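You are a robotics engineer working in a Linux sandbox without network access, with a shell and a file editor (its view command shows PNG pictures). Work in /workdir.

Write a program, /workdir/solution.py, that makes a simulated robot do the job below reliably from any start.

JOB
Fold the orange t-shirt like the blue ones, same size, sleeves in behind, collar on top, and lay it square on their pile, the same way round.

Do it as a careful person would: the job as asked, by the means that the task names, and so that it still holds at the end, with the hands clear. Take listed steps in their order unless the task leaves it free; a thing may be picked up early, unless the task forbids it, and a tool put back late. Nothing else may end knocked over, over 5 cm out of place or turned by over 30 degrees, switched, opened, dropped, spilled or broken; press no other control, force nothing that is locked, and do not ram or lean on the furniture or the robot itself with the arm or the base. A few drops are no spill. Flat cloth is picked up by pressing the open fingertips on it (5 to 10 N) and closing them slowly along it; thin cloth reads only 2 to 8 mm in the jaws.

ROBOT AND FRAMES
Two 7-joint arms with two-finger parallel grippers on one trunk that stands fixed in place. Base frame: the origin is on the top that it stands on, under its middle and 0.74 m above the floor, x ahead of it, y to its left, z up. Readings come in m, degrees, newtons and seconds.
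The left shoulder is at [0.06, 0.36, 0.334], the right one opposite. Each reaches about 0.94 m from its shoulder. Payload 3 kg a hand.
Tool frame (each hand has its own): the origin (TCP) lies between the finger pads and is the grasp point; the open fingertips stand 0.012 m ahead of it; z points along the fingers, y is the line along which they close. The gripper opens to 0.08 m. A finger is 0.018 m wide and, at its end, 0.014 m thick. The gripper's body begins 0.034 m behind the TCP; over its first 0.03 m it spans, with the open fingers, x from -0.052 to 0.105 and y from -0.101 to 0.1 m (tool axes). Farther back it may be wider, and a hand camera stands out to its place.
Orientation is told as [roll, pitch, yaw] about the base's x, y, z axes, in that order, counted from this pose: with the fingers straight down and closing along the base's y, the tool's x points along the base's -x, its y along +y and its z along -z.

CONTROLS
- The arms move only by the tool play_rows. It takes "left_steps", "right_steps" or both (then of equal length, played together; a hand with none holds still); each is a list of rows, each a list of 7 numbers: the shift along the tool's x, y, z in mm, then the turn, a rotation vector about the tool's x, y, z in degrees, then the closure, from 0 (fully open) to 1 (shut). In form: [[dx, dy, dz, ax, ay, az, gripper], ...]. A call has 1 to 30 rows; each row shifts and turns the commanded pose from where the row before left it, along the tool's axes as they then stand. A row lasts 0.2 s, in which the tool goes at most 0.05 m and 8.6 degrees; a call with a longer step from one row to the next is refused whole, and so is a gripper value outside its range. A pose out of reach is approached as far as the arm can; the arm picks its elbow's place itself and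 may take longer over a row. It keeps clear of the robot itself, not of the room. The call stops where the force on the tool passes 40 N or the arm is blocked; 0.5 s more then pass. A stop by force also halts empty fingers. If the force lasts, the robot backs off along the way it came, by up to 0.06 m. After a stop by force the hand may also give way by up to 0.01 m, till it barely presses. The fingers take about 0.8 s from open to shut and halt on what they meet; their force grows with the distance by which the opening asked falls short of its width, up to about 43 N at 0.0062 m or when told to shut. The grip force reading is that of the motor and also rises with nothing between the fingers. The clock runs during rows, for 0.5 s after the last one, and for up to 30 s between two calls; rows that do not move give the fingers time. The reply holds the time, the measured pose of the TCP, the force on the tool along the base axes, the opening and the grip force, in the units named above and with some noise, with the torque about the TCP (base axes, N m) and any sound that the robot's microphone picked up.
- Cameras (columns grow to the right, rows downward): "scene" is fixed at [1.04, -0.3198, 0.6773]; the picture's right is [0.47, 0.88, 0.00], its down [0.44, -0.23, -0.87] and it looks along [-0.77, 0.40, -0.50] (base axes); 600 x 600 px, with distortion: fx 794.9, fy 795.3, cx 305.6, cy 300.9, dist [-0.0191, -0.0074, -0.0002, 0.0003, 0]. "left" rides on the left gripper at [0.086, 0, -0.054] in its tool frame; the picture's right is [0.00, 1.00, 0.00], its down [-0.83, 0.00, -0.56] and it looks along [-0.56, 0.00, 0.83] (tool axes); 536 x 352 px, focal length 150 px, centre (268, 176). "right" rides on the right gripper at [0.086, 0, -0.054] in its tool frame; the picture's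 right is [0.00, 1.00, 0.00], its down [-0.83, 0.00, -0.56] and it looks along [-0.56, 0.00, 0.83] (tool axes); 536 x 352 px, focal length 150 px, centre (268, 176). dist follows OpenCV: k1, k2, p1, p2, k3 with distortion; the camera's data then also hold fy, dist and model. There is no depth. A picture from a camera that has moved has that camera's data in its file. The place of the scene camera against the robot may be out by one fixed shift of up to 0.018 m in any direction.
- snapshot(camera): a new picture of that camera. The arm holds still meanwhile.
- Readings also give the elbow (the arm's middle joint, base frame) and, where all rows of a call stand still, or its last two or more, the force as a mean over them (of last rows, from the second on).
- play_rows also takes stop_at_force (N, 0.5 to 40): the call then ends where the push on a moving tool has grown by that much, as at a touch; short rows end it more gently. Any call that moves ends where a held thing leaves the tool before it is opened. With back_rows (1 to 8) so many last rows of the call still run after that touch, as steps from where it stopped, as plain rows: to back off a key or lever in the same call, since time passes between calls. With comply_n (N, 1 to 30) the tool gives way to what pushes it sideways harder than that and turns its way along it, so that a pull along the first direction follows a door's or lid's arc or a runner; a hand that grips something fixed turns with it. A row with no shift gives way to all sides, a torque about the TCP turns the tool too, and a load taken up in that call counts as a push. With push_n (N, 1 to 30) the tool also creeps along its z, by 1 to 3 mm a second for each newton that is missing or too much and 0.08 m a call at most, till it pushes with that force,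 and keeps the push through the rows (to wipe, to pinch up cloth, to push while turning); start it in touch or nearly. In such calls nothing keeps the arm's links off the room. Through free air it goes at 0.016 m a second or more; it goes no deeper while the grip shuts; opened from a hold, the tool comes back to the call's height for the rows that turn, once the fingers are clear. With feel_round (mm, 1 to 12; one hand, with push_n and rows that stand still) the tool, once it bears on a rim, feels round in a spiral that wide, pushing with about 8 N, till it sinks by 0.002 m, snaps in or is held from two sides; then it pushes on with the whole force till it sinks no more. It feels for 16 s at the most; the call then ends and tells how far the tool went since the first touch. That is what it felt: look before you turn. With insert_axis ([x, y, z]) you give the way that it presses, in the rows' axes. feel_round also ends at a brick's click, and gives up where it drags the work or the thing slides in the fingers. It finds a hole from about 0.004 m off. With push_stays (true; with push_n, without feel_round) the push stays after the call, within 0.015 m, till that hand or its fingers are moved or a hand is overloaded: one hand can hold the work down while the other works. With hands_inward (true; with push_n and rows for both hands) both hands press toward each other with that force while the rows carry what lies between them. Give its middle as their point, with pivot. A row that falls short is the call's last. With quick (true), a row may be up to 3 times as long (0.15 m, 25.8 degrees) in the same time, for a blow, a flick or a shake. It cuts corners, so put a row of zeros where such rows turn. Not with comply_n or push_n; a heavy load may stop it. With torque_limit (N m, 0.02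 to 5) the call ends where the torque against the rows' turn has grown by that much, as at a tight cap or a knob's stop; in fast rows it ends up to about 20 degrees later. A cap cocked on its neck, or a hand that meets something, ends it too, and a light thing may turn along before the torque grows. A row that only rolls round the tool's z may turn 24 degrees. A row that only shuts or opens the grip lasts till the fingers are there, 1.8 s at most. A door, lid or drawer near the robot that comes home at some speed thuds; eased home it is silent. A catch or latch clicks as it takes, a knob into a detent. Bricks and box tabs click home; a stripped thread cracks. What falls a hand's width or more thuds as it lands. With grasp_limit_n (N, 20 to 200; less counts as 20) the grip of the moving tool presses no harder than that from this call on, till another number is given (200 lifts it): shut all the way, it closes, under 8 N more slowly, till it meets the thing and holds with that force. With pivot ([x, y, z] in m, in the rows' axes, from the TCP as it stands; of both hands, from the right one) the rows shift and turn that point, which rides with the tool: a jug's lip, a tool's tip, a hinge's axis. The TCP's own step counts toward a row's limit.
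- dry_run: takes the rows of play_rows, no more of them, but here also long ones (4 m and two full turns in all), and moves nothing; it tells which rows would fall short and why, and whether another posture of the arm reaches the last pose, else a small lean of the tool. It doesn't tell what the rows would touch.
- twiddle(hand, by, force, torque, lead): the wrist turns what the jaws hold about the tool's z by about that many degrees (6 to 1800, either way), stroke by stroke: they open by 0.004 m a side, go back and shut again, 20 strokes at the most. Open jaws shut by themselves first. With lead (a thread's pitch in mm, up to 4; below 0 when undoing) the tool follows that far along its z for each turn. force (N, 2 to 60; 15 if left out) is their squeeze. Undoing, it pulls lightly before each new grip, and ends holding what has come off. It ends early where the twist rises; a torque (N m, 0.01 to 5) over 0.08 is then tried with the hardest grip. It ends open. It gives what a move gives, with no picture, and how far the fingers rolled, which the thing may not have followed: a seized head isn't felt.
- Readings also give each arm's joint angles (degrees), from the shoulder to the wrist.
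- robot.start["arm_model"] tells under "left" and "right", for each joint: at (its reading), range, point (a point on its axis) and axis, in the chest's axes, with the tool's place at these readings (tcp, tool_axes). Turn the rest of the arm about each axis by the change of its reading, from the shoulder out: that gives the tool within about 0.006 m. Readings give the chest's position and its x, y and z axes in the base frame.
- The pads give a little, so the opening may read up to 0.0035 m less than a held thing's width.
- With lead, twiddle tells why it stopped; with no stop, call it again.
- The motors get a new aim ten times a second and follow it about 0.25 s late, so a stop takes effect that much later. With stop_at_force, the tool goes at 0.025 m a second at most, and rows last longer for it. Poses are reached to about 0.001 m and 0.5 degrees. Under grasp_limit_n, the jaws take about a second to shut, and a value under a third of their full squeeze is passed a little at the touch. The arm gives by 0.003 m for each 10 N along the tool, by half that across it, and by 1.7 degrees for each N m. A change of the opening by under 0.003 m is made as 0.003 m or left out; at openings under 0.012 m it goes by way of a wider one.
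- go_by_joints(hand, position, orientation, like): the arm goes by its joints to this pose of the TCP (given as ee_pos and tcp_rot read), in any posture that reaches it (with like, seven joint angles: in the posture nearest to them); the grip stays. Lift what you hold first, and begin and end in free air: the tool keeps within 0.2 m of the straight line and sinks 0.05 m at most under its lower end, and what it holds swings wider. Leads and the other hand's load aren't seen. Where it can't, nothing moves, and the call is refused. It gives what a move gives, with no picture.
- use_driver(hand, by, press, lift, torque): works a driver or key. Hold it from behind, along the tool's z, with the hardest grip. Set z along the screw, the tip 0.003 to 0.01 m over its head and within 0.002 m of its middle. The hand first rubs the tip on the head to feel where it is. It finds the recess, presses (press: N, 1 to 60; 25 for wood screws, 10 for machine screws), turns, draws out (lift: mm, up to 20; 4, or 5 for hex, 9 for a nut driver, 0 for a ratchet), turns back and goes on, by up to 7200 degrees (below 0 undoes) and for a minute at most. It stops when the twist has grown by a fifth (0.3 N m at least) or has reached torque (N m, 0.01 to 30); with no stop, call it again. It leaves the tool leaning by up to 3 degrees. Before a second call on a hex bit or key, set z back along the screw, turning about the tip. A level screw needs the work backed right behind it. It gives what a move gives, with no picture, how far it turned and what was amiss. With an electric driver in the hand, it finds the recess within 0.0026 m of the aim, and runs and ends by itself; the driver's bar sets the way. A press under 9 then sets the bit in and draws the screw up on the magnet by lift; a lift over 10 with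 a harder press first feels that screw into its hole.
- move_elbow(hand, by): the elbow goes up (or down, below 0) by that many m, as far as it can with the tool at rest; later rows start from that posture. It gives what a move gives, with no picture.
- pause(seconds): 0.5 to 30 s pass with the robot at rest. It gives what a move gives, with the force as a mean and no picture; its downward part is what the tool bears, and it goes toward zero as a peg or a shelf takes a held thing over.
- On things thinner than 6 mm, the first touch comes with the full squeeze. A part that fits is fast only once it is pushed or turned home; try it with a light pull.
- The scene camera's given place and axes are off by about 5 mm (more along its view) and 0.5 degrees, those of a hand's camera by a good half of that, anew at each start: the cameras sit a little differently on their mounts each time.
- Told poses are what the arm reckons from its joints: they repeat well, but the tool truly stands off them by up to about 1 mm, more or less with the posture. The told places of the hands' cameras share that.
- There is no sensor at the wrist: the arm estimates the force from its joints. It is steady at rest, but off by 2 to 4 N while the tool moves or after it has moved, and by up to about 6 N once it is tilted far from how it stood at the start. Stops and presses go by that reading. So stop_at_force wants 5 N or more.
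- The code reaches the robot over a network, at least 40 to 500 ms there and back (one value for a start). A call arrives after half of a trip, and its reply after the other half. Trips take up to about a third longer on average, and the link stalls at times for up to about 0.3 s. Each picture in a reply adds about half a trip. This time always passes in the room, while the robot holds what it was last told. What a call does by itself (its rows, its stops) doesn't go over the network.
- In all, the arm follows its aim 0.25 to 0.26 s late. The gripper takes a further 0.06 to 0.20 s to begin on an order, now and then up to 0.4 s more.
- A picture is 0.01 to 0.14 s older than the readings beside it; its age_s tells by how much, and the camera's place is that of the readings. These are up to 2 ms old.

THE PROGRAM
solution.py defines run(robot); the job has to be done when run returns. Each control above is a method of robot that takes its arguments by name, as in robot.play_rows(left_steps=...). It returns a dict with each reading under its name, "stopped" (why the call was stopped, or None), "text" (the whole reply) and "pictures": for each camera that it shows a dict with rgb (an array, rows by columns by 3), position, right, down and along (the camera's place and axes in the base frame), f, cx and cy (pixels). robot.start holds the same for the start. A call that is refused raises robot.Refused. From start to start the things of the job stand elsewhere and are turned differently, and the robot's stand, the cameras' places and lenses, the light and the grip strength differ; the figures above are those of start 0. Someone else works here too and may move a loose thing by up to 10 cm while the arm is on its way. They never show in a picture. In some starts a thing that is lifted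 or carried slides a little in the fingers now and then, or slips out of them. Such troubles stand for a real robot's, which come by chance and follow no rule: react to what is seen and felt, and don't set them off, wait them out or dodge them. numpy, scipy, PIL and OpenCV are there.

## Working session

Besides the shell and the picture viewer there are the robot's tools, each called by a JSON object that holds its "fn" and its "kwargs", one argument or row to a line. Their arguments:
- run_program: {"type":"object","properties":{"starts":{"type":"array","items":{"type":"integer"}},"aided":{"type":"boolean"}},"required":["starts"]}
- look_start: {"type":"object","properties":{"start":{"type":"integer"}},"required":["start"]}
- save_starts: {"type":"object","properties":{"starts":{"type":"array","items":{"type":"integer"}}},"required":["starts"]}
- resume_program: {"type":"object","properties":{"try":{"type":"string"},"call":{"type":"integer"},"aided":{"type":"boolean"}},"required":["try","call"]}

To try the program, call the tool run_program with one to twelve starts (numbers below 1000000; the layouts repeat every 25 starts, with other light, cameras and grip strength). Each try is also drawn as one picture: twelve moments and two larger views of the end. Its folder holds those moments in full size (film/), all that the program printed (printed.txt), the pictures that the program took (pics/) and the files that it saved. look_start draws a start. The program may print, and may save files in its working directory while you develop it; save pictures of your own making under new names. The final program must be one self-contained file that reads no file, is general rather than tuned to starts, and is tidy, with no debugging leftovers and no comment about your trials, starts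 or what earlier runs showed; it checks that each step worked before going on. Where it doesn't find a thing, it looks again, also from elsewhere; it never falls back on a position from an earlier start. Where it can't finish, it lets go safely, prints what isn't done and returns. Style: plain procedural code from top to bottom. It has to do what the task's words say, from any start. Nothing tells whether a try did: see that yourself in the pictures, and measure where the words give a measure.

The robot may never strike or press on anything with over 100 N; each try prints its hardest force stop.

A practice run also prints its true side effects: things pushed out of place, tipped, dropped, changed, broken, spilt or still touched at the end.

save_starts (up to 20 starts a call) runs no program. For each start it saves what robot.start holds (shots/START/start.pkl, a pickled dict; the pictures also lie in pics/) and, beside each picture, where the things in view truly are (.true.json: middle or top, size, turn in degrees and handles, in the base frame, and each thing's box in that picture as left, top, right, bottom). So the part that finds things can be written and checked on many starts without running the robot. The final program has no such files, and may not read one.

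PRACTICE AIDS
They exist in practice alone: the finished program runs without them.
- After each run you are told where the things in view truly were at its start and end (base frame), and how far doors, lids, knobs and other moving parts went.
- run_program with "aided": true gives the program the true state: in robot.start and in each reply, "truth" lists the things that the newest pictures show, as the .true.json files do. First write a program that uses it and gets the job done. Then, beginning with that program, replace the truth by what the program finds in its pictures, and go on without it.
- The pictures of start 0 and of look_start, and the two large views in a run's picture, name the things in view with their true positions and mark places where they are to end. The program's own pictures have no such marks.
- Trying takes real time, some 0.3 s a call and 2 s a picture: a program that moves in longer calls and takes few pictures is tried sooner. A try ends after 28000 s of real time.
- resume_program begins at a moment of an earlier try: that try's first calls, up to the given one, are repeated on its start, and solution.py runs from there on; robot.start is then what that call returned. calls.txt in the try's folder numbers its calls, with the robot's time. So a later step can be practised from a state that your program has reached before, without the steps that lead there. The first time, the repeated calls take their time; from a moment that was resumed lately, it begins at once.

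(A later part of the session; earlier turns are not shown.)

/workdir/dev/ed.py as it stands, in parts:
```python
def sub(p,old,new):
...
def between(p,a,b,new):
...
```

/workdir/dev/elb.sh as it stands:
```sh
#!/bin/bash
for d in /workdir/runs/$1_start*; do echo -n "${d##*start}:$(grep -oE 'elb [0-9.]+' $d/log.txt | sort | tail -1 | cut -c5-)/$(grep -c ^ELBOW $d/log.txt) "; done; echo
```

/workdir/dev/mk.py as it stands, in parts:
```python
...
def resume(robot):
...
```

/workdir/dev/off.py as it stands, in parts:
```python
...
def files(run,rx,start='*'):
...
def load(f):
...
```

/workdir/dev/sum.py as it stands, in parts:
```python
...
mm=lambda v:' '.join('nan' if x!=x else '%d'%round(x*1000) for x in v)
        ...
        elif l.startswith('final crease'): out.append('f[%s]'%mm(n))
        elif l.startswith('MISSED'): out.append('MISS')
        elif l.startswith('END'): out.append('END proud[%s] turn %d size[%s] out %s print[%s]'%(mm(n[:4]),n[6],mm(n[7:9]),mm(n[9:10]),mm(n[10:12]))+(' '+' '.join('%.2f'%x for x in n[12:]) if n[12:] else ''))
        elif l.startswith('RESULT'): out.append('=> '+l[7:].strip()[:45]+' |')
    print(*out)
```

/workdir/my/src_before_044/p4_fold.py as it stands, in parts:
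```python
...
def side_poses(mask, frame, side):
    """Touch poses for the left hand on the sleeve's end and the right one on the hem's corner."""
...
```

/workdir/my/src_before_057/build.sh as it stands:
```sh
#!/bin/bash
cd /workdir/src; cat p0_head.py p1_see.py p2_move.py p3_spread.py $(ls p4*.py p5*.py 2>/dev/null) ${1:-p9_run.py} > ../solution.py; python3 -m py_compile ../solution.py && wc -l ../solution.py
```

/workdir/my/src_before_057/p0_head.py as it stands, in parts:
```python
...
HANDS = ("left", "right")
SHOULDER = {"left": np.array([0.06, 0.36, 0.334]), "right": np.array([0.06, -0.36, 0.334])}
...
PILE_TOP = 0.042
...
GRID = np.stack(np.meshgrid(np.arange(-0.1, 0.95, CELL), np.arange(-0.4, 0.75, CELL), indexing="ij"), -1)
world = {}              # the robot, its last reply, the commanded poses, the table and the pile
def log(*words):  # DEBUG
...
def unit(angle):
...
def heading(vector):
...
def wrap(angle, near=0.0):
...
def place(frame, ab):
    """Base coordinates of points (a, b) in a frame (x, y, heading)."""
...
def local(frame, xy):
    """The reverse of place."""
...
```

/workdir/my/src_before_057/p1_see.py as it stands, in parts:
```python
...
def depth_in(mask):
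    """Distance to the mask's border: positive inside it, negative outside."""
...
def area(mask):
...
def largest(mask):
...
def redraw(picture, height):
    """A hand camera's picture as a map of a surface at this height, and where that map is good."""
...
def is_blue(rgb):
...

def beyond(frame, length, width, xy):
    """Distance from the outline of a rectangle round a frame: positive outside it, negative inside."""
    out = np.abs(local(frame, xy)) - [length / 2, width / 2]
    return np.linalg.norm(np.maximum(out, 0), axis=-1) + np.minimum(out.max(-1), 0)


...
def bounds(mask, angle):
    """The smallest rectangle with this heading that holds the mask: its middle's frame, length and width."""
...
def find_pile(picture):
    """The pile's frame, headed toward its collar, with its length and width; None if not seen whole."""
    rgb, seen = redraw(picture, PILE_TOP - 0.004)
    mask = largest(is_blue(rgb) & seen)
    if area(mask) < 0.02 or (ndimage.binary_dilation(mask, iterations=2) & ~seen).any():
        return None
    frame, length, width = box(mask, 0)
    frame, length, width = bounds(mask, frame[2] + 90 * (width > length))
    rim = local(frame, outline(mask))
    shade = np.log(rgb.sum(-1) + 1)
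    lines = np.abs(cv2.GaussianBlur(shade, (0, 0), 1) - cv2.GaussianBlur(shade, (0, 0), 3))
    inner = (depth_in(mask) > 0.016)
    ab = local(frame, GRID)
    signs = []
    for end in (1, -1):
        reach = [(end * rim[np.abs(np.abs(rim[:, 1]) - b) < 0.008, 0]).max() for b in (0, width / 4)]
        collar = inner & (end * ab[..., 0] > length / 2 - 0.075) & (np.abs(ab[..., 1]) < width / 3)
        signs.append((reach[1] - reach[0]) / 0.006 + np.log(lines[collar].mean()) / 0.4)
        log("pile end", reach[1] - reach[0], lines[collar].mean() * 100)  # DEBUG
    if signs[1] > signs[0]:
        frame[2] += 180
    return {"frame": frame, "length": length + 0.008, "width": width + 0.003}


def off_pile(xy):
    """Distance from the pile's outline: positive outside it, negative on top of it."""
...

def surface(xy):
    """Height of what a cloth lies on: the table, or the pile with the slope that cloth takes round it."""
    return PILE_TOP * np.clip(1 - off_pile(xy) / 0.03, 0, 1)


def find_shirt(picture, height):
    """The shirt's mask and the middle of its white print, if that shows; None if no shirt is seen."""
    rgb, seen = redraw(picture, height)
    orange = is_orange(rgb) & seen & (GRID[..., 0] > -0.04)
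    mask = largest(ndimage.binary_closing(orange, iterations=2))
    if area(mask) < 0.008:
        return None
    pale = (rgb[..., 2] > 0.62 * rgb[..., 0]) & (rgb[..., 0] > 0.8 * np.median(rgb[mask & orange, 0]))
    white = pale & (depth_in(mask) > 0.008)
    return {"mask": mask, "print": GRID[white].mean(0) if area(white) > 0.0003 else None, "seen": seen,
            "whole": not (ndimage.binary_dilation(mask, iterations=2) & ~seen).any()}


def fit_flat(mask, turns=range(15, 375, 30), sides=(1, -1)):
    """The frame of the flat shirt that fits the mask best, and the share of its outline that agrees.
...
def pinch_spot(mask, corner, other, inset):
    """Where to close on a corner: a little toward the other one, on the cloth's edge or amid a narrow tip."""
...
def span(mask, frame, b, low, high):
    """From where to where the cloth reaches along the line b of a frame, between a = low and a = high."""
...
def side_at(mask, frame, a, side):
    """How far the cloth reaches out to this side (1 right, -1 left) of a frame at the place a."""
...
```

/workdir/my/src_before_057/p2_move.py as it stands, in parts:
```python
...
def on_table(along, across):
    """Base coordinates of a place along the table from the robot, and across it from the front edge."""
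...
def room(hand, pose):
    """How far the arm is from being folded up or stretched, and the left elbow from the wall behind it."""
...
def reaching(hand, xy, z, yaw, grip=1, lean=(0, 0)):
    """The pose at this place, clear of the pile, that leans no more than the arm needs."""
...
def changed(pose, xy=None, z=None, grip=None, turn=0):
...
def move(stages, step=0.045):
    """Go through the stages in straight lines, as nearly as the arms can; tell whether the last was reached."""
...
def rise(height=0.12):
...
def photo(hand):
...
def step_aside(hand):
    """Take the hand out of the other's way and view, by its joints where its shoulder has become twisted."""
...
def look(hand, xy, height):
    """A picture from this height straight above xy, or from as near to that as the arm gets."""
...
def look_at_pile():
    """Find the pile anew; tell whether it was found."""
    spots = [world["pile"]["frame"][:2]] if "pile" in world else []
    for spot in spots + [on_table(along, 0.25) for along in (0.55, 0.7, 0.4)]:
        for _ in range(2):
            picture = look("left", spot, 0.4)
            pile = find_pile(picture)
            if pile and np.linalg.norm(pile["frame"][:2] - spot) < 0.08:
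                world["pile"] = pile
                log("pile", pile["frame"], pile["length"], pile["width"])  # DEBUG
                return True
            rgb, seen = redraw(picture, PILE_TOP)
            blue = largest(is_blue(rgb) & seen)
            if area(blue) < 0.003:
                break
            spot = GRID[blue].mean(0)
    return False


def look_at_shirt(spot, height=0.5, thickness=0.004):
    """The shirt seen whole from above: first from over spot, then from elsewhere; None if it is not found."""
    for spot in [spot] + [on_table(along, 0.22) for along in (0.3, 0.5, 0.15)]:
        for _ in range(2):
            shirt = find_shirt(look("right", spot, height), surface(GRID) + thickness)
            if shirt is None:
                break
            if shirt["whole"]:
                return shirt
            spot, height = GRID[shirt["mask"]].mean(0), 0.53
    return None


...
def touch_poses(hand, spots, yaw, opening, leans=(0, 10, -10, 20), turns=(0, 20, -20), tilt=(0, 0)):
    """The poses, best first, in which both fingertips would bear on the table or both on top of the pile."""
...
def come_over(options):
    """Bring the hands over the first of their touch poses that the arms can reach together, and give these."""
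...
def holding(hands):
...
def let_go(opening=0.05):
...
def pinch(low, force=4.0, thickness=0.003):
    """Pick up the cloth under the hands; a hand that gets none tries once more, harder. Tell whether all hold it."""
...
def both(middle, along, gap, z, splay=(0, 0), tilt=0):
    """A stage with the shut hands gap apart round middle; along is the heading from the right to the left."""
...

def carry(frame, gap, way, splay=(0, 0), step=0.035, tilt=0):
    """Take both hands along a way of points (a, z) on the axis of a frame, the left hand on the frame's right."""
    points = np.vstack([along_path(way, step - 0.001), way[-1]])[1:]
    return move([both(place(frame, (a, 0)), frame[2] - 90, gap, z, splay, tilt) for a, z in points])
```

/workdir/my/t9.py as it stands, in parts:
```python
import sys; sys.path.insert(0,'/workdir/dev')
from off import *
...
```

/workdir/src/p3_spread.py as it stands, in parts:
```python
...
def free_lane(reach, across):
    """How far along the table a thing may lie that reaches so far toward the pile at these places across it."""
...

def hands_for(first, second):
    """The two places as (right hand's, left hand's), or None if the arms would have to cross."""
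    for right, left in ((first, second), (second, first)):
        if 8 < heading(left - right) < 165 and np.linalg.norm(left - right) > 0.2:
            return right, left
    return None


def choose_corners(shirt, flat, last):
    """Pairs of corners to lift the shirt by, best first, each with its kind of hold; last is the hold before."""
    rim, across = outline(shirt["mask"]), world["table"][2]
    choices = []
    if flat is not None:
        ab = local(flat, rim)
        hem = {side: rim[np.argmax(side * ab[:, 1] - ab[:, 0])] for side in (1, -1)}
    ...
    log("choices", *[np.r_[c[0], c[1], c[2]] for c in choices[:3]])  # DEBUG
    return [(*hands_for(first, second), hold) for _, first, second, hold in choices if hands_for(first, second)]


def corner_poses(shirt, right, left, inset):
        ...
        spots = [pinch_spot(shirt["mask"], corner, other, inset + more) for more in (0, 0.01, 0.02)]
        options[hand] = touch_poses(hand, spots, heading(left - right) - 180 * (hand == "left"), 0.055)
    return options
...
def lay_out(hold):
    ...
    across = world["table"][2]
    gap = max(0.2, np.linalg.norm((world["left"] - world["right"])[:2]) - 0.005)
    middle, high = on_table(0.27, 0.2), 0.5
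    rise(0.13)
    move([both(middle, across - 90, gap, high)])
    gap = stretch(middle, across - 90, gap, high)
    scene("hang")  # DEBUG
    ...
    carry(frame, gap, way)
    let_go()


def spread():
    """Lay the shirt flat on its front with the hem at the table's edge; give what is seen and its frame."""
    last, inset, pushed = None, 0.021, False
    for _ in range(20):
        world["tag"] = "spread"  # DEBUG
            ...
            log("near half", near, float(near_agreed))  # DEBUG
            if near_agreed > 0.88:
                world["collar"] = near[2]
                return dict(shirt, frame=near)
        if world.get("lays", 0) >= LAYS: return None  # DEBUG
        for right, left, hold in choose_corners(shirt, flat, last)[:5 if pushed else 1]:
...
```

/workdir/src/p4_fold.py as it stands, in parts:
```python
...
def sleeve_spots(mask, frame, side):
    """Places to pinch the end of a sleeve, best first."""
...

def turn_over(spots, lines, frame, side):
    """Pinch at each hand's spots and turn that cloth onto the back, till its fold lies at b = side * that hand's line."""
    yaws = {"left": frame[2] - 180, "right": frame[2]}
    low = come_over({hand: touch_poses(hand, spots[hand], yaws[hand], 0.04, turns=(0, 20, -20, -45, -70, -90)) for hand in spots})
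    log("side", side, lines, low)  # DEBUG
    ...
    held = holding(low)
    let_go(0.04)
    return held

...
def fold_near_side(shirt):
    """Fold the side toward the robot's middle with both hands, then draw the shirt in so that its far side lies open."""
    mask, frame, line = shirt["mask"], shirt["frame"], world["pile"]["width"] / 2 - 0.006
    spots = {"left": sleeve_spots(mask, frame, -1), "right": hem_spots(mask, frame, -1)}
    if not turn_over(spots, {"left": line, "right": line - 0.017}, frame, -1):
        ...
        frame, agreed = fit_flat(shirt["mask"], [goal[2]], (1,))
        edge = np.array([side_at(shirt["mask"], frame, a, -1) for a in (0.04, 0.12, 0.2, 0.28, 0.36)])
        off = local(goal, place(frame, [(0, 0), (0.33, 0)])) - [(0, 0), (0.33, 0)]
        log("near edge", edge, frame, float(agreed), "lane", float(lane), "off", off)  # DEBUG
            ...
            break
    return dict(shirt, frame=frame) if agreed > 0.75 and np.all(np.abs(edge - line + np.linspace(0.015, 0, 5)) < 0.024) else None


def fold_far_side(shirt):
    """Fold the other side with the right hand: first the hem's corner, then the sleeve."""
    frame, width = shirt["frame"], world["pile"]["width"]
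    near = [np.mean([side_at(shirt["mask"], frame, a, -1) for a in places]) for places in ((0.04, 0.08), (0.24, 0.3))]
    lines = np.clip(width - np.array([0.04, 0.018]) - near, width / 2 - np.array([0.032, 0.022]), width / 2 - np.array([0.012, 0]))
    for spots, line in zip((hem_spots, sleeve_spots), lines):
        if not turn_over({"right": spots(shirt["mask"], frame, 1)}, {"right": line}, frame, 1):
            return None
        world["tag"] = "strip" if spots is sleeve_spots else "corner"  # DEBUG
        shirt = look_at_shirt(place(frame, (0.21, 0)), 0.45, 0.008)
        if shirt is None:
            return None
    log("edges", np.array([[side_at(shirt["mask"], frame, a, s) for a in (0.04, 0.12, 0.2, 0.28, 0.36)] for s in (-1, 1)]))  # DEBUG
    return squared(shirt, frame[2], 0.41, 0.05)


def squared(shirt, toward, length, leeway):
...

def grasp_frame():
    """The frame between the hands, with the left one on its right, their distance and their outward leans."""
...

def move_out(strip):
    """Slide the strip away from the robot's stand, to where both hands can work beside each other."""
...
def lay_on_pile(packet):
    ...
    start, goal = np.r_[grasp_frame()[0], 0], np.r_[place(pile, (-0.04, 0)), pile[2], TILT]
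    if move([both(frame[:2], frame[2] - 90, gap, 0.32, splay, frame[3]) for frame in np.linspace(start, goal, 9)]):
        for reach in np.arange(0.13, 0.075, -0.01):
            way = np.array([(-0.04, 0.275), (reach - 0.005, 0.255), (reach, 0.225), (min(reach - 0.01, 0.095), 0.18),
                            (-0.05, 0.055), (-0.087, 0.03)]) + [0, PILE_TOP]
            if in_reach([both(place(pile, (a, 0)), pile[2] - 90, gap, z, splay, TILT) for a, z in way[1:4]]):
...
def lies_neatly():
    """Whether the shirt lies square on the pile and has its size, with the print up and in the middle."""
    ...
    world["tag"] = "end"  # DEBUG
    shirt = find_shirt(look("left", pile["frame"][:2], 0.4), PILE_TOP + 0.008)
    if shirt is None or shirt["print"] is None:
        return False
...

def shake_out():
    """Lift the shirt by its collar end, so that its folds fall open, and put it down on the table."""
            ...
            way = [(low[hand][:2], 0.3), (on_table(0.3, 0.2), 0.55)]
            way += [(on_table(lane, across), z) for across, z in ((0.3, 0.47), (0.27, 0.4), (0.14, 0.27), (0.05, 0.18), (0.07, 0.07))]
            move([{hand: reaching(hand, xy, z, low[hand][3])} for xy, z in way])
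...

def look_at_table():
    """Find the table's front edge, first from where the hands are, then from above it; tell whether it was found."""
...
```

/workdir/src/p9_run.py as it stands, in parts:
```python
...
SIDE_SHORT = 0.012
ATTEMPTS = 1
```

```bash
cd /workdir; cat > /tmp/e.py <<'E'
import sys; sys.path.insert(0,'/workdir/dev')
from ed import *
sub('p4_fold.py','''def turn_over(spots, lines, frame, side):''','''def side_poses(hand, spots, frame):
    return touch_poses(hand, spots, frame[2] - 180 * (hand == "left"), 0.04, turns=(0, 20, -20, -45, -70, -90))


def turn_over(spots, lines, frame, side):''')
sub('p4_fold.py','''{hand: touch_poses(hand, spots[hand], yaws[hand], 0.04, turns=(0, 20, -20, -45, -70, -90)) for hand in spots}''','''{hand: side_poses(hand, spots[hand], frame) for hand in spots}''')
between('p4_fold.py','def fold_far_side','''    log("edges"''','''def fold_far_side(shirt):
    """Fold the other side with both hands; where the left can't get at the sleeve, the right does it in two goes."""
    frame, width = shirt["frame"], world["pile"]["width"]
    near = [np.mean([side_at(shirt["mask"], frame, a, -1) for a in places]) for places in ((0.04, 0.08), (0.24, 0.3))]
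    lines = np.clip(width - np.array([0.032, 0.008]) - near, width / 2 - np.array([0.028, 0.018]), width / 2 + np.array([-0.008, 0.006]))
    hem, sleeve = zip((hem_spots, sleeve_spots), lines)
    in_one = side_poses("left", sleeve_spots(shirt["mask"], frame, 1), frame)
    for go in [{"left": sleeve, "right": hem}] if in_one else [{"right": hem}, {"right": sleeve}]:
        spots = {hand: find(shirt["mask"], frame, 1) for hand, (find, _) in go.items()}
        if not turn_over(spots, {hand: line for hand, (_, line) in go.items()}, frame, 1):
            return None
        world["tag"] = "strip"  # DEBUG
        shirt = look_at_shirt(place(frame, (0.21, 0)), 0.45, 0.008)
        if shirt is None:
            return None
''')
sub('p4_fold.py','''world["pile"]["width"] / 2 - 0.006
''','''world["pile"]["width"] / 2 - 0.002
''')
sub('p4_fold.py','''np.all(np.abs(edge - line + np.linspace(0.015, 0, 5)) < 0.024) else None''','''np.all(np.abs(edge - line + np.linspace(0.018, 0.005, 4)) < 0.024) else None''')
sub('p4_fold.py','''side_at(shirt["mask"], frame, a, -1) for a in (0.04, 0.12, 0.2, 0.28, 0.36)])
        off''','''side_at(shirt["mask"], frame, a, -1) for a in (0.04, 0.12, 0.2, 0.28)])
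        off''')
sub('p4_fold.py','''(-0.05, 0.055), (-0.087, 0.03)])''','''(-0.047, 0.055), (-0.083, 0.03)])''')
# flatness
sub('p1_see.py','''def beyond(frame''','''def lines_in(rgb, fine, coarse):
    """How strongly seams or wrinkles between these two widths, in cells, show at each place."""
    shade = np.log(rgb.sum(-1) + 1)
    return np.abs(cv2.GaussianBlur(shade, (0, 0), fine) - cv2.GaussianBlur(shade, (0, 0), coarse))


def beyond(frame''')
sub('p1_see.py','''    shade = np.log(rgb.sum(-1) + 1)
    lines = np.abs(cv2.GaussianBlur(shade, (0, 0), 1) - cv2.GaussianBlur(shade, (0, 0), 3))
''','''    lines = lines_in(rgb, 1, 3)
''')
sub('p1_see.py','''"seen": seen,
''','''"wrinkles": lines_in(rgb, 1.5, 5),
''')
sub('p3_spread.py','''def spread():''','''def roughness(shirt, frame):
    """How far the shirt's body is from lying flat, by its wrinkles and its hem's width: up to 1 is good."""
    ab = local(frame, GRID)
    body = (np.abs(ab - [0.145, 0]) < [0.105, 0.13]).all(-1) & (depth_in(shirt["mask"]) > 0.016) & (off_pile(GRID) > 0.05)
    hem = sum(side_at(shirt["mask"], frame, 0.04, side) for side in (1, -1))
    log("rough", float(shirt["wrinkles"][body].mean()), float(hem))  # DEBUG
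    return max(shirt["wrinkles"][body].mean() / 0.018, 1 + (0.292 - hem) / 0.06)


def spread():''')
sub('p3_spread.py','''    last, inset, pushed = None, 0.021, False
''','''    last, inset, pushed, good_enough = None, 0.021, False, 1.0
''')
sub('p3_spread.py','''            if near_agreed > 0.88:
                world["collar"] = near[2]
                return dict(shirt, frame=near)
''','''            if near_agreed > 0.88 and roughness(shirt, near) < good_enough:
                world["collar"] = near[2]
                return dict(shirt, frame=near)
            good_enough += 0.15
''')
sub('p3_spread.py','''        options[hand] = touch_poses(hand, spots, heading''','''        spots = [spot + np.clip(0.01 - local(world["table"], spot)[0], 0, 0.03) * unit(world["table"][2]) for spot in spots]
        options[hand] = touch_poses(hand, spots, heading''')
sub('../dev/sum.py',"        elif l.startswith('MISSED')","        elif l.startswith('rough'): out.append('r[%s]'%mm(n))\n        elif l.startswith('MISSED')")
E
python3 /tmp/e.py; grep -n '"seen"' src/p[1-4]*.py; cat > src/x10.py <<'E'
def run(robot):
    resume(robot)
    world["tag"] = "s0"
    shirt = find_shirt(photo("right"), surface(GRID) + 0.004)
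    shirt["frame"] = fit_flat(shirt["mask"], [135], (1,))[0]
    for step in (fold_far_side, move_out, fold_in_half, turn_round, lay_on_pile):
        if shirt is None:
            break
        log("STEP", step.__name__, world["reply"]["clock"])
        shirt = step(shirt)
LAYS = 99
TILT = 30
SIDE_SHORT = 0.012
E
cat > src/x11.py <<'E'
def run(robot):
    resume(robot)
    spread()
LAYS = 3
TILT = 30
SIDE_SHORT = 0.012
E
python3 dev/mk.py 057_start66 near x10.py -1
```

```text
1204 ../solution.py
/workdir/runs/057_start66/v019_right_near.pkl call 124
```

{"fn": "resume_program", "kwargs": {
  "try": "057_start66",
  "call": 124
}}

```text
start 66: the program ran to its end; ended at 324 s after 91 calls; force stops 0; side effects: none; picture: runs/058_start66/film.png
truly, at the start (base frame, m): orange t-shirt middle [0.363, 0.163, 0.026], its own corners (two of the hem, then the upper outer ends) [[0.353, 0.179, 0.001], [0.345, 0.113, 0.001], [0.341, 0.071, 0.005], [0.356, 0.261, 0.001]], the middle of its top edge [0.293, 0.071, 0.001], 24% lying open; folded blue t-shirt middle [0.578, 0.286, 0.031], turned 81.0 degrees; folded blue t-shirt middle [0.572, 0.297, 0.01], turned 78.0 degrees
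truly, at the end (base frame, m): orange t-shirt middle [0.594, 0.287, 0.06], its own corners (two of the hem, then the upper outer ends) [[0.51, 0.289, 0.051], [0.516, 0.345, 0.057], [0.563, 0.251, 0.065], [0.584, 0.316, 0.055]], the middle of its top edge [0.48, 0.316, 0.043], 26% lying open; folded blue t-shirt middle [0.578, 0.286, 0.031], turned 81.0 degrees; folded blue t-shirt middle [0.572, 0.297, 0.01], turned 78.0 degrees
```

```bash
cd /workdir; python3 dev/sum.py 058; dev/elb.sh 058; python3 dev/ab.py 058; python3 dev/mk.py 057_start55 near x10.py -1
```

```text
66: w[146 164 174] c[-226 -215 -68 5] f[-209 -208] END proud[-6 4 3 -4] turn 1 size[217 180] out 6 print[-34 -8]
66:0.35/0 
1204 ../solution.py
/workdir/runs/057_start55/v018_right_near.pkl call 118
```

{"fn": "resume_program", "kwargs": {
  "try": "057_start55",
  "call": 118
}}

```text
start 55: the program ran to its end; ended at 342 s after 93 calls; force stops 0; side effects: none; picture: runs/059_start55/film.png
truly, at the start (base frame, m): orange t-shirt middle [0.332, 0.093, 0.026], its own corners (two of the hem, then the upper outer ends) [[0.33, 0.111, 0.001], [0.296, 0.054, 0.001], [0.274, 0.017, 0.005], [0.365, 0.186, 0.001]], the middle of its top edge [0.232, 0.037, 0.001], 24% lying open; folded blue t-shirt middle [0.565, 0.317, 0.031], turned 17.0 degrees; folded blue t-shirt middle [0.567, 0.324, 0.01], turned 14.0 degrees
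truly, at the end (base frame, m): orange t-shirt middle [0.563, 0.292, 0.06], its own corners (two of the hem, then the upper outer ends) [[0.535, 0.364, 0.053], [0.591, 0.373, 0.055], [0.55, 0.285, 0.067], [0.587, 0.333, 0.062]], the middle of its top edge [0.534, 0.41, 0.043], 26% lying open; folded blue t-shirt middle [0.565, 0.317, 0.031], turned 17.0 degrees; folded blue t-shirt middle [0.567, 0.324, 0.01], turned 14.0 degrees
```

```bash
cd /workdir; python3 dev/sum.py 059; dev/elb.sh 059; python3 dev/ab.py 059; python3 dev/mk.py 057_start53 spread x11.py -1; H=0.23 FLOW=1 python3 dev/close.py "05[89]" "_strip|_packet|_end" 330 6
```

```text
55: w[139 156 166] c[-223 -210 -73 6] f[-221 -213] END proud[-8 -6 16 8] turn 0 size[223 177] out 7 print[-34 0]
55:0.33/0 
1197 ../solution.py
/workdir/runs/057_start53/v014_right_spread.pkl call 86
```

View /workdir/my/a.png

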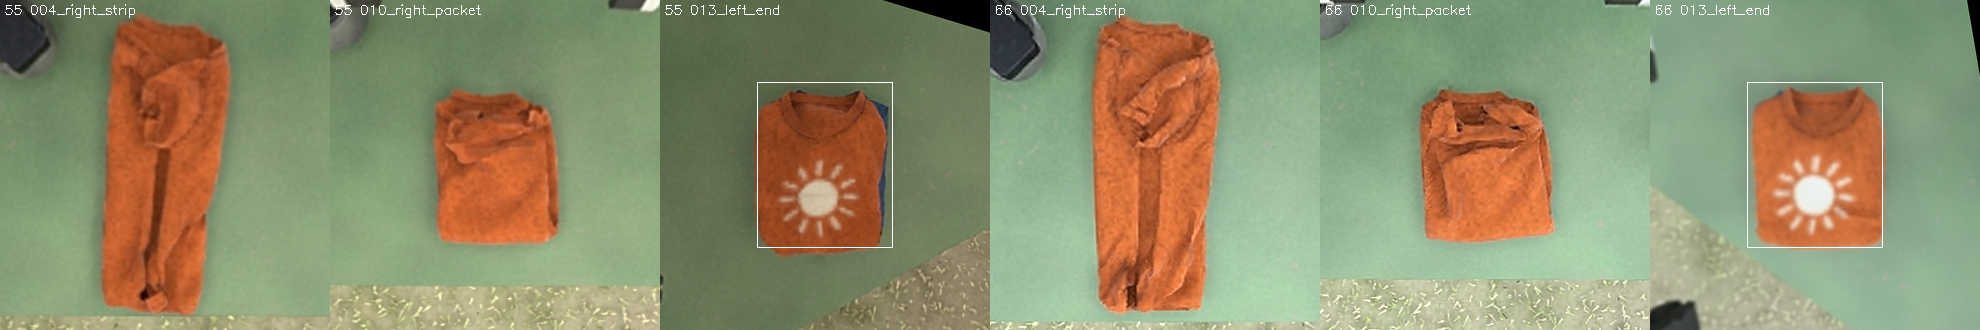

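{"fn": "resume_program", "kwargs": {
  "try": "057_start53",
  "call": 86
}}

```text
start 53: the program ran to its end; ended at 295 s after 110 calls; force stops 0; side effects: none; picture: runs/060_start53/film.png
truly, at the start (base frame, m): orange t-shirt middle [0.282, 0.07, 0.026], its own corners (two of the hem, then the upper outer ends) [[0.27, 0.084, 0.001], [0.274, 0.017, 0.001], [0.277, -0.025, 0.005], [0.257, 0.165, 0.001]], the middle of its top edge [0.23, -0.033, 0.001], 24% lying open; folded blue t-shirt middle [0.506, 0.346, 0.031], turned 69.0 degrees; folded blue t-shirt middle [0.499, 0.358, 0.01], turned 66.0 degrees
truly, at the end (base frame, m): orange t-shirt middle [0.321, 0.044, 0.006], its own corners (two of the hem, then the upper outer ends) [[0.557, 0.05, 0.012], [0.323, -0.116, 0.013], [0.14, -0.009, 0.003], [0.37, 0.229, 0.001]], the middle of its top edge [0.165, 0.166, 0.011], 80% lying open; folded blue t-shirt middle [0.506, 0.346, 0.031], turned 69.0 degrees; folded blue t-shirt middle [0.499, 0.358, 0.01], turned 66.0 degrees
```

```bash
cd /workdir; python3 dev/sum.py 060; dev/elb.sh 060; python3 dev/ab.py 060; python3 dev/mk.py 057_start63 spread x11.py -1
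```

```text
53: r[32 264] h24 h25 r[30 294] h28 r[24 308]
53:0.53/4 
1197 ../solution.py
/workdir/runs/057_start63/v015_right_spread.pkl call 88
```

{"fn": "resume_program", "kwargs": {
  "try": "057_start63",
  "call": 88
}}

```text
start 63: the program ran to its end; ended at 179 s after 39 calls; force stops 0; side effects: none; picture: runs/061_start63/film.png
truly, at the start (base frame, m): orange t-shirt middle [0.424, 0.089, 0.026], its own corners (two of the hem, then the upper outer ends) [[0.419, 0.107, 0.001], [0.391, 0.047, 0.001], [0.373, 0.008, 0.005], [0.448, 0.184, 0.001]], the middle of its top edge [0.329, 0.024, 0.001], 24% lying open; folded blue t-shirt middle [0.619, 0.354, 0.031], turned 40.0 degrees; folded blue t-shirt middle [0.622, 0.37, 0.01], turned 37.0 degrees
truly, at the end (base frame, m): orange t-shirt middle [0.345, 0.089, 0.006], its own corners (two of the hem, then the upper outer ends) [[0.577, 0.09, 0.02], [0.383, -0.105, 0.016], [0.126, 0.009, 0.01], [0.409, 0.319, 0.008]], the middle of its top edge [0.196, 0.222, 0.002], 82% lying open; folded blue t-shirt middle [0.619, 0.354, 0.031], turned 40.0 degrees; folded blue t-shirt middle [0.622, 0.37, 0.01], turned 37.0 degrees
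```

```bash
cd /workdir; python3 dev/sum.py 061; dev/elb.sh 061; python3 dev/ab.py 061; H=0.28 python3 dev/close.py "06[01]" "_spread" 420 4
```

```text
63: r[31 289] h29 r[17 310]
63:0.53/3 
```

View /workdir/my/a.png

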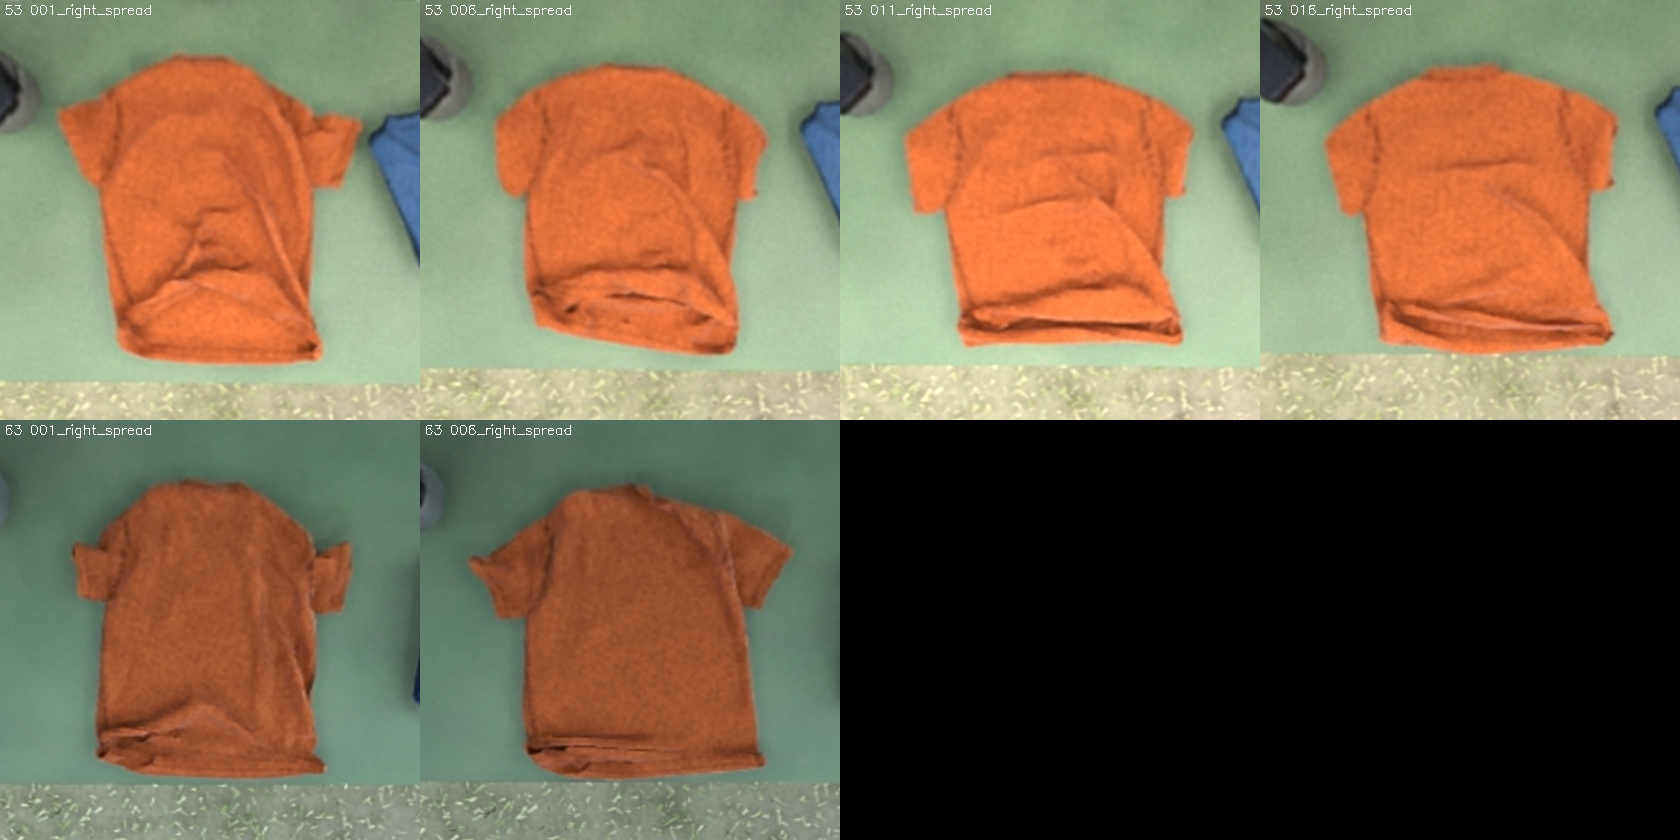

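```bash
cd /workdir; cat > /tmp/e.py <<'E'
import sys; sys.path.insert(0,'/workdir/dev')
from ed import *
sub('p4_fold.py','''width - np.array([0.032, 0.008]) - near, width / 2 - np.array([0.028, 0.018]), width / 2 + np.array([-0.008, 0.006]))''','''width - np.array([0.028, 0.002]) - near, width / 2 - np.array([0.025, 0.014]), width / 2 + np.array([-0.005, 0.01]))''')
sub('p4_fold.py','''(-0.047, 0.055), (-0.083, 0.03)])''','''(-0.045, 0.055), (-0.08, 0.03)])''')
between('p3_spread.py','def roughness','def spread():','''def roughness(shirt, frame):
    """How far the shirt's body is from lying flat, by its wrinkles, hem width and length: up to 1 is good."""
    mask, ab = shirt["mask"], local(frame, GRID)
    body = (np.abs(ab - [0.145, 0]) < [0.105, 0.13]).all(-1) & (depth_in(mask) > 0.016) & (off_pile(GRID) > 0.05)
    hem, length = sum(side_at(mask, frame, 0.04, side) for side in (1, -1)), np.ptp(span(mask, frame, 0, -0.1, 0.5))
    log("rough", float(shirt["wrinkles"][body].mean()), float(hem), float(length))  # DEBUG
    return max(shirt["wrinkles"][body].mean() / 0.019, 1 + max(0.29 - hem, 0.39 - length) / 0.05)


''')
sub('p3_spread.py','''last, inset, pushed, good_enough = None, 0.021, False, 1.0''','''last, inset, pushed, rough_lays = None, 0.021, False, 0''')
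sub('p3_spread.py','''            if near_agreed > 0.88 and roughness(shirt, near) < good_enough:
                world["collar"] = near[2]
                return dict(shirt, frame=near)
            good_enough += 0.15
''','''            world["collar"] = near[2]
            if near_agreed > 0.88 and roughness(shirt, near) < 1 + 0.1 * rough_lays:
                return dict(shirt, frame=near)
            rough_lays += 1
            if rough_lays % 2 == 0:
                shake_out()
                last = None
                continue
''')
E
python3 /tmp/e.py; cat > src/x12.py <<'E'
def run(robot):
    resume(robot)
    world["collar"] = wrap(world["pile"]["frame"][2], 135) if ONPILE else 135
    shake_out()
    spread()
LAYS = 5
TILT = 30
SIDE_SHORT = 0.012
ONPILE = 1
E
python3 dev/mk.py 057_start52 end x12.py -1
```

```text
1204 ../solution.py
/workdir/runs/057_start52/v031_left_end.pkl call 231
```

{"fn": "resume_program", "kwargs": {
  "try": "057_start52",
  "call": 231
}}

```text
start 52: the program ran to its end; ended at 904 s after 245 calls; force stops 0; side effects: none; picture: runs/062_start52/film.png
truly, at the start (base frame, m): orange t-shirt middle [0.292, 0.068, 0.026], its own corners (two of the hem, then the upper outer ends) [[0.285, 0.086, 0.001], [0.264, 0.023, 0.001], [0.251, -0.018, 0.005], [0.303, 0.166, 0.001]], the middle of its top edge [0.205, -0.008, 0.001], 24% lying open; folded blue t-shirt middle [0.539, 0.322, 0.031], turned 72.0 degrees; folded blue t-shirt middle [0.534, 0.335, 0.01], turned 70.0 degrees
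truly, at the end (base frame, m): orange t-shirt middle [0.339, 0.044, 0.005], its own corners (two of the hem, then the upper outer ends) [[0.416, 0.284, 0.011], [0.57, 0.058, 0.014], [0.338, -0.127, 0.024], [0.138, 0.196, 0.008]], the middle of its top edge [0.177, -0.056, 0.002], 88% lying open; folded blue t-shirt middle [0.539, 0.322, 0.031], turned 72.0 degrees; folded blue t-shirt middle [0.534, 0.335, 0.01], turned 70.0 degrees
```

```bash
cd /workdir; python3 dev/sum.py 062; dev/elb.sh 062; python3 dev/ab.py 062; WIN=0.0,0.76,-0.45,0.2 RES=0.002 COLS=5 python3 dev/seq.py 062 52 "spread|shake"
```

```text
52: t33 h35 h24 t43 h27
52:0.51/16 
```

View /workdir/my/a.png

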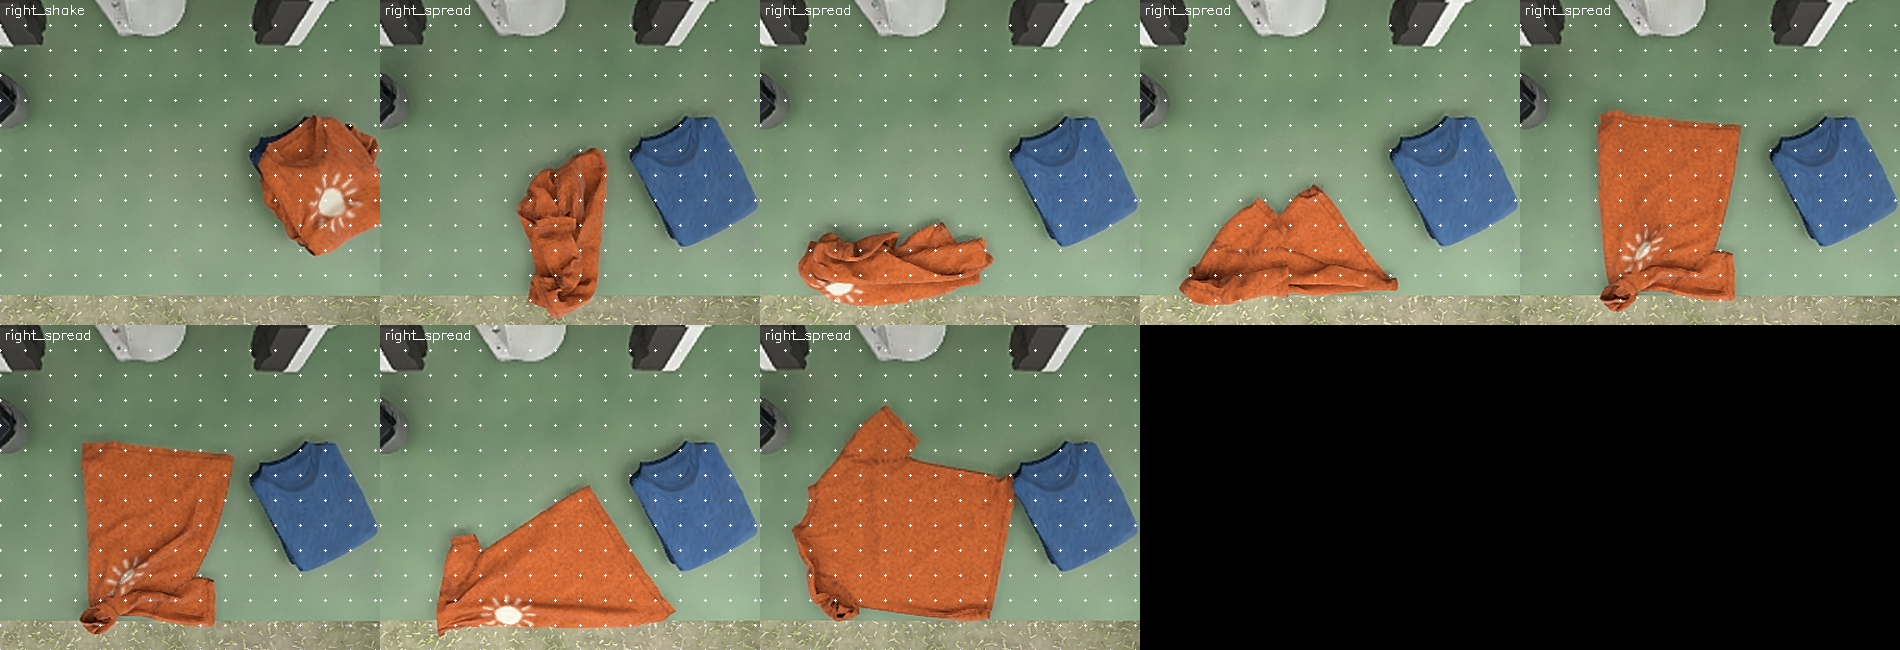

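```bash
cd /workdir; grep -E "^(spots|lane|shirt|choices|MISS|near half|dry)" runs/062_start52/log.txt | cut -c1-200 | sed -n '12,60p'
```

```text
shirt 0.061 None [0.489, 0.136, 250.416] 0.262
choices [1.85, 0.628, 0.102, 0.366, 0.124] [1.824, 0.632, 0.094, 0.366, 0.124] [1.778, 0.324, -0.214, 0.304, 0.024]
dry every row is in reach
spots [0.324, -0.214] [0.304, 0.024] hem {'l': [0.306, 0.003, 0.015, -85.197, -0.837, 9.965, 0.312], 'r': [0.321, -0.193, 0.015, 94.803, -0.837, 9.965, 0.312]}
lane 0.295 hem 0.24
shirt 0.095 [0.385, -0.043] [0.235, 0.189, 312.471] 0.762
choices [1.94, 0.134, 0.096, 0.346, 0.274] [1.849, 0.346, 0.274, 0.156, 0.128] [1.841, 0.152, 0.066, 0.346, 0.274]
spots [0.134, 0.096] [0.346, 0.274] hem None
dry every row is in reach
shirt 0.094 [0.391, -0.038] [0.252, 0.195, 311.244] 0.767
choices [1.898, 0.144, 0.094, 0.374, 0.284] [1.818, 0.374, 0.284, 0.188, 0.142] [0.453, 0.41, -0.168, 0.374, 0.284]
spots [0.144, 0.094] [0.374, 0.284] hem None
spots [0.188, 0.142] [0.374, 0.284] hem None
dry every row is in reach
spots [0.41, -0.168] [0.374, 0.284] tips {'l': [0.391, 0.244, 0.014, -105.446, 0.0, 0.0, 0.312], 'r': [0.404, -0.139, 0.014, 94.554, 0.0, 0.0, 0.312]}
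lane 0.347 tips 0.434
shirt 0.086 None [0.531, 0.178, 240.775] 0.48
choices [1.73, 0.378, 0.204, 0.262, -0.056] [1.598, 0.678, 0.156, 0.378, 0.204] [0.467, 0.678, 0.156, 0.262, -0.056]
dry every row is in reach
spots [0.262, -0.056] [0.378, 0.204] hem {'l': [0.375, 0.182, 0.014, -114.044, 0.0, 0.0, 0.312], 'r': [0.277, -0.04, 0.014, 65.956, 0.0, 0.0, 0.312]}
lane 0.295 hem 0.278
shirt 0.13 None [0.521, 0.164, 216.402] 0.931
```

```bash
cd /workdir; cat > my/t10.py <<'E'
import sys; sys.path.insert(0,'/workdir/dev')
from off import *
f=files('062','spread','52')[3]; sh=find_shirt(load(f),surface(GRID)+0.004)
r,l=np.array([0.134, 0.096]),np.array([0.346, 0.274])
o=corner_poses(sh,r,l,0.021); print({h:len(v) for h,v in o.items()})
sp=pinch_spot(sh['mask'],l,r,0.021); print(sp,np.linalg.norm(sp-SHOULDER['left'][:2]))
yaw=heading(l-r)-180
for turn in (0,20,-20,45,-45):
  print(turn,[round(min(room('left',p),room('left',changed(p,z=0.055))),3) for lean in (0,10,-10,20,-20,30,-30) for p in [np.r_[sp,0.015,yaw+turn,lean*unit(yaw+turn),0]]])
# lean needed by radius and direction
for ang in (-10,-30,-45,-70,-90):
  print(ang,[(r_,int(np.linalg.norm(reaching('left',SHOULDER['left'][:2]+r_*unit(ang),0.02,-90)[4:6]))) for r_ in (0.2,0.22,0.24,0.26,0.28,0.3,0.32)])
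E
python3 my/t10.py
```

```text
{'left': 0, 'right': 36}
[0.332 0.258] 0.290456524041988
0 [np.float64(-0.035), np.float64(-0.046), np.float64(-0.018), np.float64(-0.052), np.float64(0.004), np.float64(-0.051), np.float64(0.03)]
20 [np.float64(-0.035), np.float64(-0.037), np.float64(-0.028), np.float64(-0.034), np.float64(-0.015), np.float64(-0.026), np.float64(0.002)]
-20 [np.float64(-0.035), np.float64(-0.053), np.float64(-0.01), np.float64(-0.064), np.float64(0.02), np.float64(-0.067), np.float64(0.053)]
45 [np.float64(-0.035), np.float64(-0.025), np.float64(-0.04), np.float64(-0.009), np.float64(-0.04), np.float64(0.011), np.float64(-0.034)]
-45 [np.float64(-0.035), np.float64(-0.058), np.float64(-0.004), np.float64(-0.071), np.float64(0.032), np.float64(-0.07), np.float64(0.07)]
-10 [(0.2, 32), (0.22, 28), (0.24, 22), (0.26, 18), (0.28, 11), (0.3, 5), (0.32, 0)]
-30 [(0.2, 32), (0.22, 28), (0.24, 22), (0.26, 18), (0.28, 12), (0.3, 5), (0.32, 0)]
-45 [(0.2, 32), (0.22, 27), (0.24, 22), (0.26, 18), (0.28, 12), (0.3, 6), (0.32, 0)]
-70 [(0.2, 31), (0.22, 28), (0.24, 22), (0.26, 18), (0.28, 11), (0.3, 5), (0.32, 0)]
-90 [(0.2, 32), (0.22, 28), (0.24, 22), (0.26, 18), (0.28, 12), (0.3, 6), (0.32, 0)]
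```

```bash
cd /workdir; cat > /tmp/e.py <<'E'
import sys; sys.path.insert(0,'/workdir/dev')
from ed import *
between('p3_spread.py','def hands_for','def choose_corners','''def hands_for(first, second):
    """The two places as (right hand's, left hand's), so that the arms don't cross."""
    return (first, second) if (second - first) @ unit(95) > 0 else (second, first)


''')
sub('p3_spread.py','''for _, first, second, hold in choices if hands_for(first, second)]''','''for _, first, second, hold in choices if np.linalg.norm(second - first) > 0.2]''')
sub('p3_spread.py','''        options[hand] = touch_poses(hand, spots, heading(left - right) - 180 * (hand == "left"), 0.055)''',
'''        options[hand] = touch_poses(hand, spots, wrap(heading(left - right), 95) - 180 * (hand == "left"), 0.055,
                                    (0, 10, -10, 20, -20, 30, -30), (0, 20, -20, 40, -40))''')
sub('p3_spread.py','''    gap = max(0.2, np.linalg.norm((world["left"] - world["right"])[:2]) - 0.005)
    middle, high = on_table(0.27, 0.2), 0.5
    rise(0.13)
    move([both(middle, across - 90, gap, high)])
''','''    grasp, gap, _ = grasp_frame()
    middle, gap, high = on_table(0.27, 0.2), max(0.2, gap - 0.005), 0.5
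    rise(0.13)
    swing = np.linspace(np.r_[grasp[:2], wrap(grasp[2], 185), 0.13], np.r_[middle, across, high], 7)
    move([both(point[:2], point[2] - 90, gap, point[3]) for point in swing[1:]])
''')
s=open('/workdir/src/p4_fold.py').read(); i=s.index('def grasp_frame'); j=s.index('def move_out'); g=s[i:j]
open('/workdir/src/p4_fold.py','w').write(s[:i]+s[j:])
sub('p2_move.py','def carry(',g+'def carry(')
s=open('/workdir/src/p4_fold.py').read(); i=s.index('def shake_out'); j=s.index('def look_at_table'); g=s[i:j]
open('/workdir/src/p4_fold.py','w').write(s[:i]+s[j:])
g=g.replace('(0.3, 0.47), (0.27, 0.4), (0.14, 0.27), (0.05, 0.18), (0.07, 0.07)','(0.33, 0.47), (0.3, 0.4), (0.17, 0.27), (0.08, 0.18), (0.1, 0.07)')
sub('p3_spread.py','def roughness(',g+'def roughness(')
E
python3 /tmp/e.py; python3 dev/mk.py 057_start66 end x12.py -1
```

```text
1203 ../solution.py
/workdir/runs/057_start66/v032_left_end.pkl call 229
```

```bash
cd /workdir; cat > /tmp/e.py <<'E'
import sys; sys.path.insert(0,'/workdir/dev')
from ed import *
between('p3_spread.py','def shake_out','def roughness','''def put_down():
    """Let go of the shirt; if it still hangs high, one hand first trails it down beside the pile."""
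    high = [hand for hand in HANDS if world[hand][6] > 0.9 and holding([hand]) and world[hand][2] > 0.11]
    if high:
        hand, other = HANDS[::-1] if "right" in high else HANDS
        move([{other: changed(world[other], grip=0)}])
        step_aside(other)
        lane = free_lane(0.15, (0.1, 0.2, 0.3))
        way = [(world[hand][:2], max(0.3, world[hand][2])), (on_table(0.3, 0.2), 0.55)]
        way += [(on_table(lane, across), z) for across, z in ((0.33, 0.47), (0.3, 0.4), (0.17, 0.27), (0.08, 0.18), (0.1, 0.07))]
        move([{hand: reaching(hand, xy, z, world[hand][3])} for xy, z in way])
    let_go(0.04)


def shake_out():
    """Lift the shirt by its collar end, so that its folds fall open, and put it down on the table."""
    world["tag"] = "shake"  # DEBUG
    shirt = look_at_shirt(on_table(0.29, 0.23), thickness=0.01)
    if shirt is None:
        return
    frame = bounds(shirt["mask"], world["collar"])[0]
    neck = span(shirt["mask"], frame, 0, 0, 0.3)[1]
    spots = [place(frame, (neck - inset, 0)) for inset in (0.01, 0.02, 0.035, 0.05, 0.08)]
    for hand, yaw in (("right", 110), ("left", -70)):
        low = come_over({hand: touch_poses(hand, spots, wrap(2 * frame[2], 2 * yaw) / 2, 0.04)})
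        log("shake", low)  # DEBUG
        if low and pinch(low, 4.0, 0.008):
            rise(0.2)
            put_down()
            return


''')
sub('p1_see.py','''def surface(xy):''','''def pile_has_moved(picture, leeway):
    rgb, seen = redraw(picture, PILE_TOP)
    return area(largest(is_blue(rgb) & seen) & (off_pile(GRID) > leeway)) > 0.0015


def surface(xy):''')
sub('p2_move.py','''            if pile and np.linalg.norm(pile["frame"][:2] - spot) < 0.08:
''','''            covered = pile and any(pile[side] < world.get("pile", pile)[side] - 0.015 for side in ("length", "width"))
            if pile and not covered and np.linalg.norm(pile["frame"][:2] - spot) < 0.08:
''')
sub('p2_move.py','''            shirt = find_shirt(look("right", spot, height), surface(GRID) + thickness)
''','''            picture = look("right", spot, height)
            if pile_has_moved(picture, 0.045):
                log("PILE MOVED")  # DEBUG
                look_at_pile()
            shirt = find_shirt(picture, surface(GRID) + thickness)
''')
sub('p4_fold.py','''    shirt = find_shirt(look("left", pile["frame"][:2], 0.4), PILE_TOP + 0.008)
    if shirt is None or shirt["print"] is None:''','''    picture = look("left", pile["frame"][:2], 0.4)
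    shirt = find_shirt(picture, PILE_TOP + 0.008)
    if shirt is None or shirt["print"] is None or pile_has_moved(picture, 0.02):''')
sub('p4_fold.py','''    if move([both(frame[:2], frame[2] - 90, gap, 0.32''','''    if holding(HANDS) and move([both(frame[:2], frame[2] - 90, gap, 0.32''')
sub('p4_fold.py','''    let_go(0.04)
    return packet if lies_neatly()''','''    put_down()
    return packet if lies_neatly()''')
sub('p9_run.py','''        let_go()
        log("RESULT", undone, world["reply"]["clock"])  # DEBUG
''','''        put_down()
        log("RESULT", undone, world["reply"]["clock"])  # DEBUG
        if attempt < FORCE: continue  # DEBUG
''')
sub('p9_run.py','ATTEMPTS = 1','ATTEMPTS = 2\nFORCE = 1')
sub('../dev/sum.py',"        elif l.startswith('MISSED')","        elif l.startswith('shake'): out.append('SHAKE'+('?' if 'None' in l else ''))\n        elif l.startswith('PILE'): out.append('PILE!')\n        elif l.startswith('spots') and l.endswith('None\\n'): out.append('x')\n        elif l.startswith('MISSED')")
sub('../dev/sum.py',"l[7:].strip()[:45]+' |'","l[7:].strip()[:45]+'\\n   '")
sub('../dev/sum.py',"print(*out)","print(' '.join(out).rstrip())")
E
python3 /tmp/e.py; src/build.sh; cat > my/t11.py <<'E'
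import sys; sys.path.insert(0,'/workdir/dev')
from off import *
w={}
for f in files('05[67]','right_(spread|near|strip|out|packet|turned)|left_end'):
    p=load(f); rgb,seen=redraw(p,PILE_TOP); b=largest(is_blue(rgb)&seen); o=np.sort(off_pile(GRID)[b])[::-1]
    k=f.split('_')[-1]; w.setdefault(k,[]).append(o[375] if len(o)>375 else -1)
print({k:np.round(sorted(v)[-3:],3) for k,v in w.items()})
E
python3 my/t11.py
```

```text
1226 ../solution.py
{'spread.pkl': array([0.004, 0.004, 0.004]), 'near.pkl': array([0.007, 0.008, 0.015]), 'strip.pkl': array([0.004, 0.008, 0.015]), 'out.pkl': array([0.001, 0.004, 0.011]), 'packet.pkl': array([0.004, 0.01 , 0.017]), 'turned.pkl': array([0.006, 0.011, 0.019]), 'end.pkl': array([-1, -1, -1])}
```

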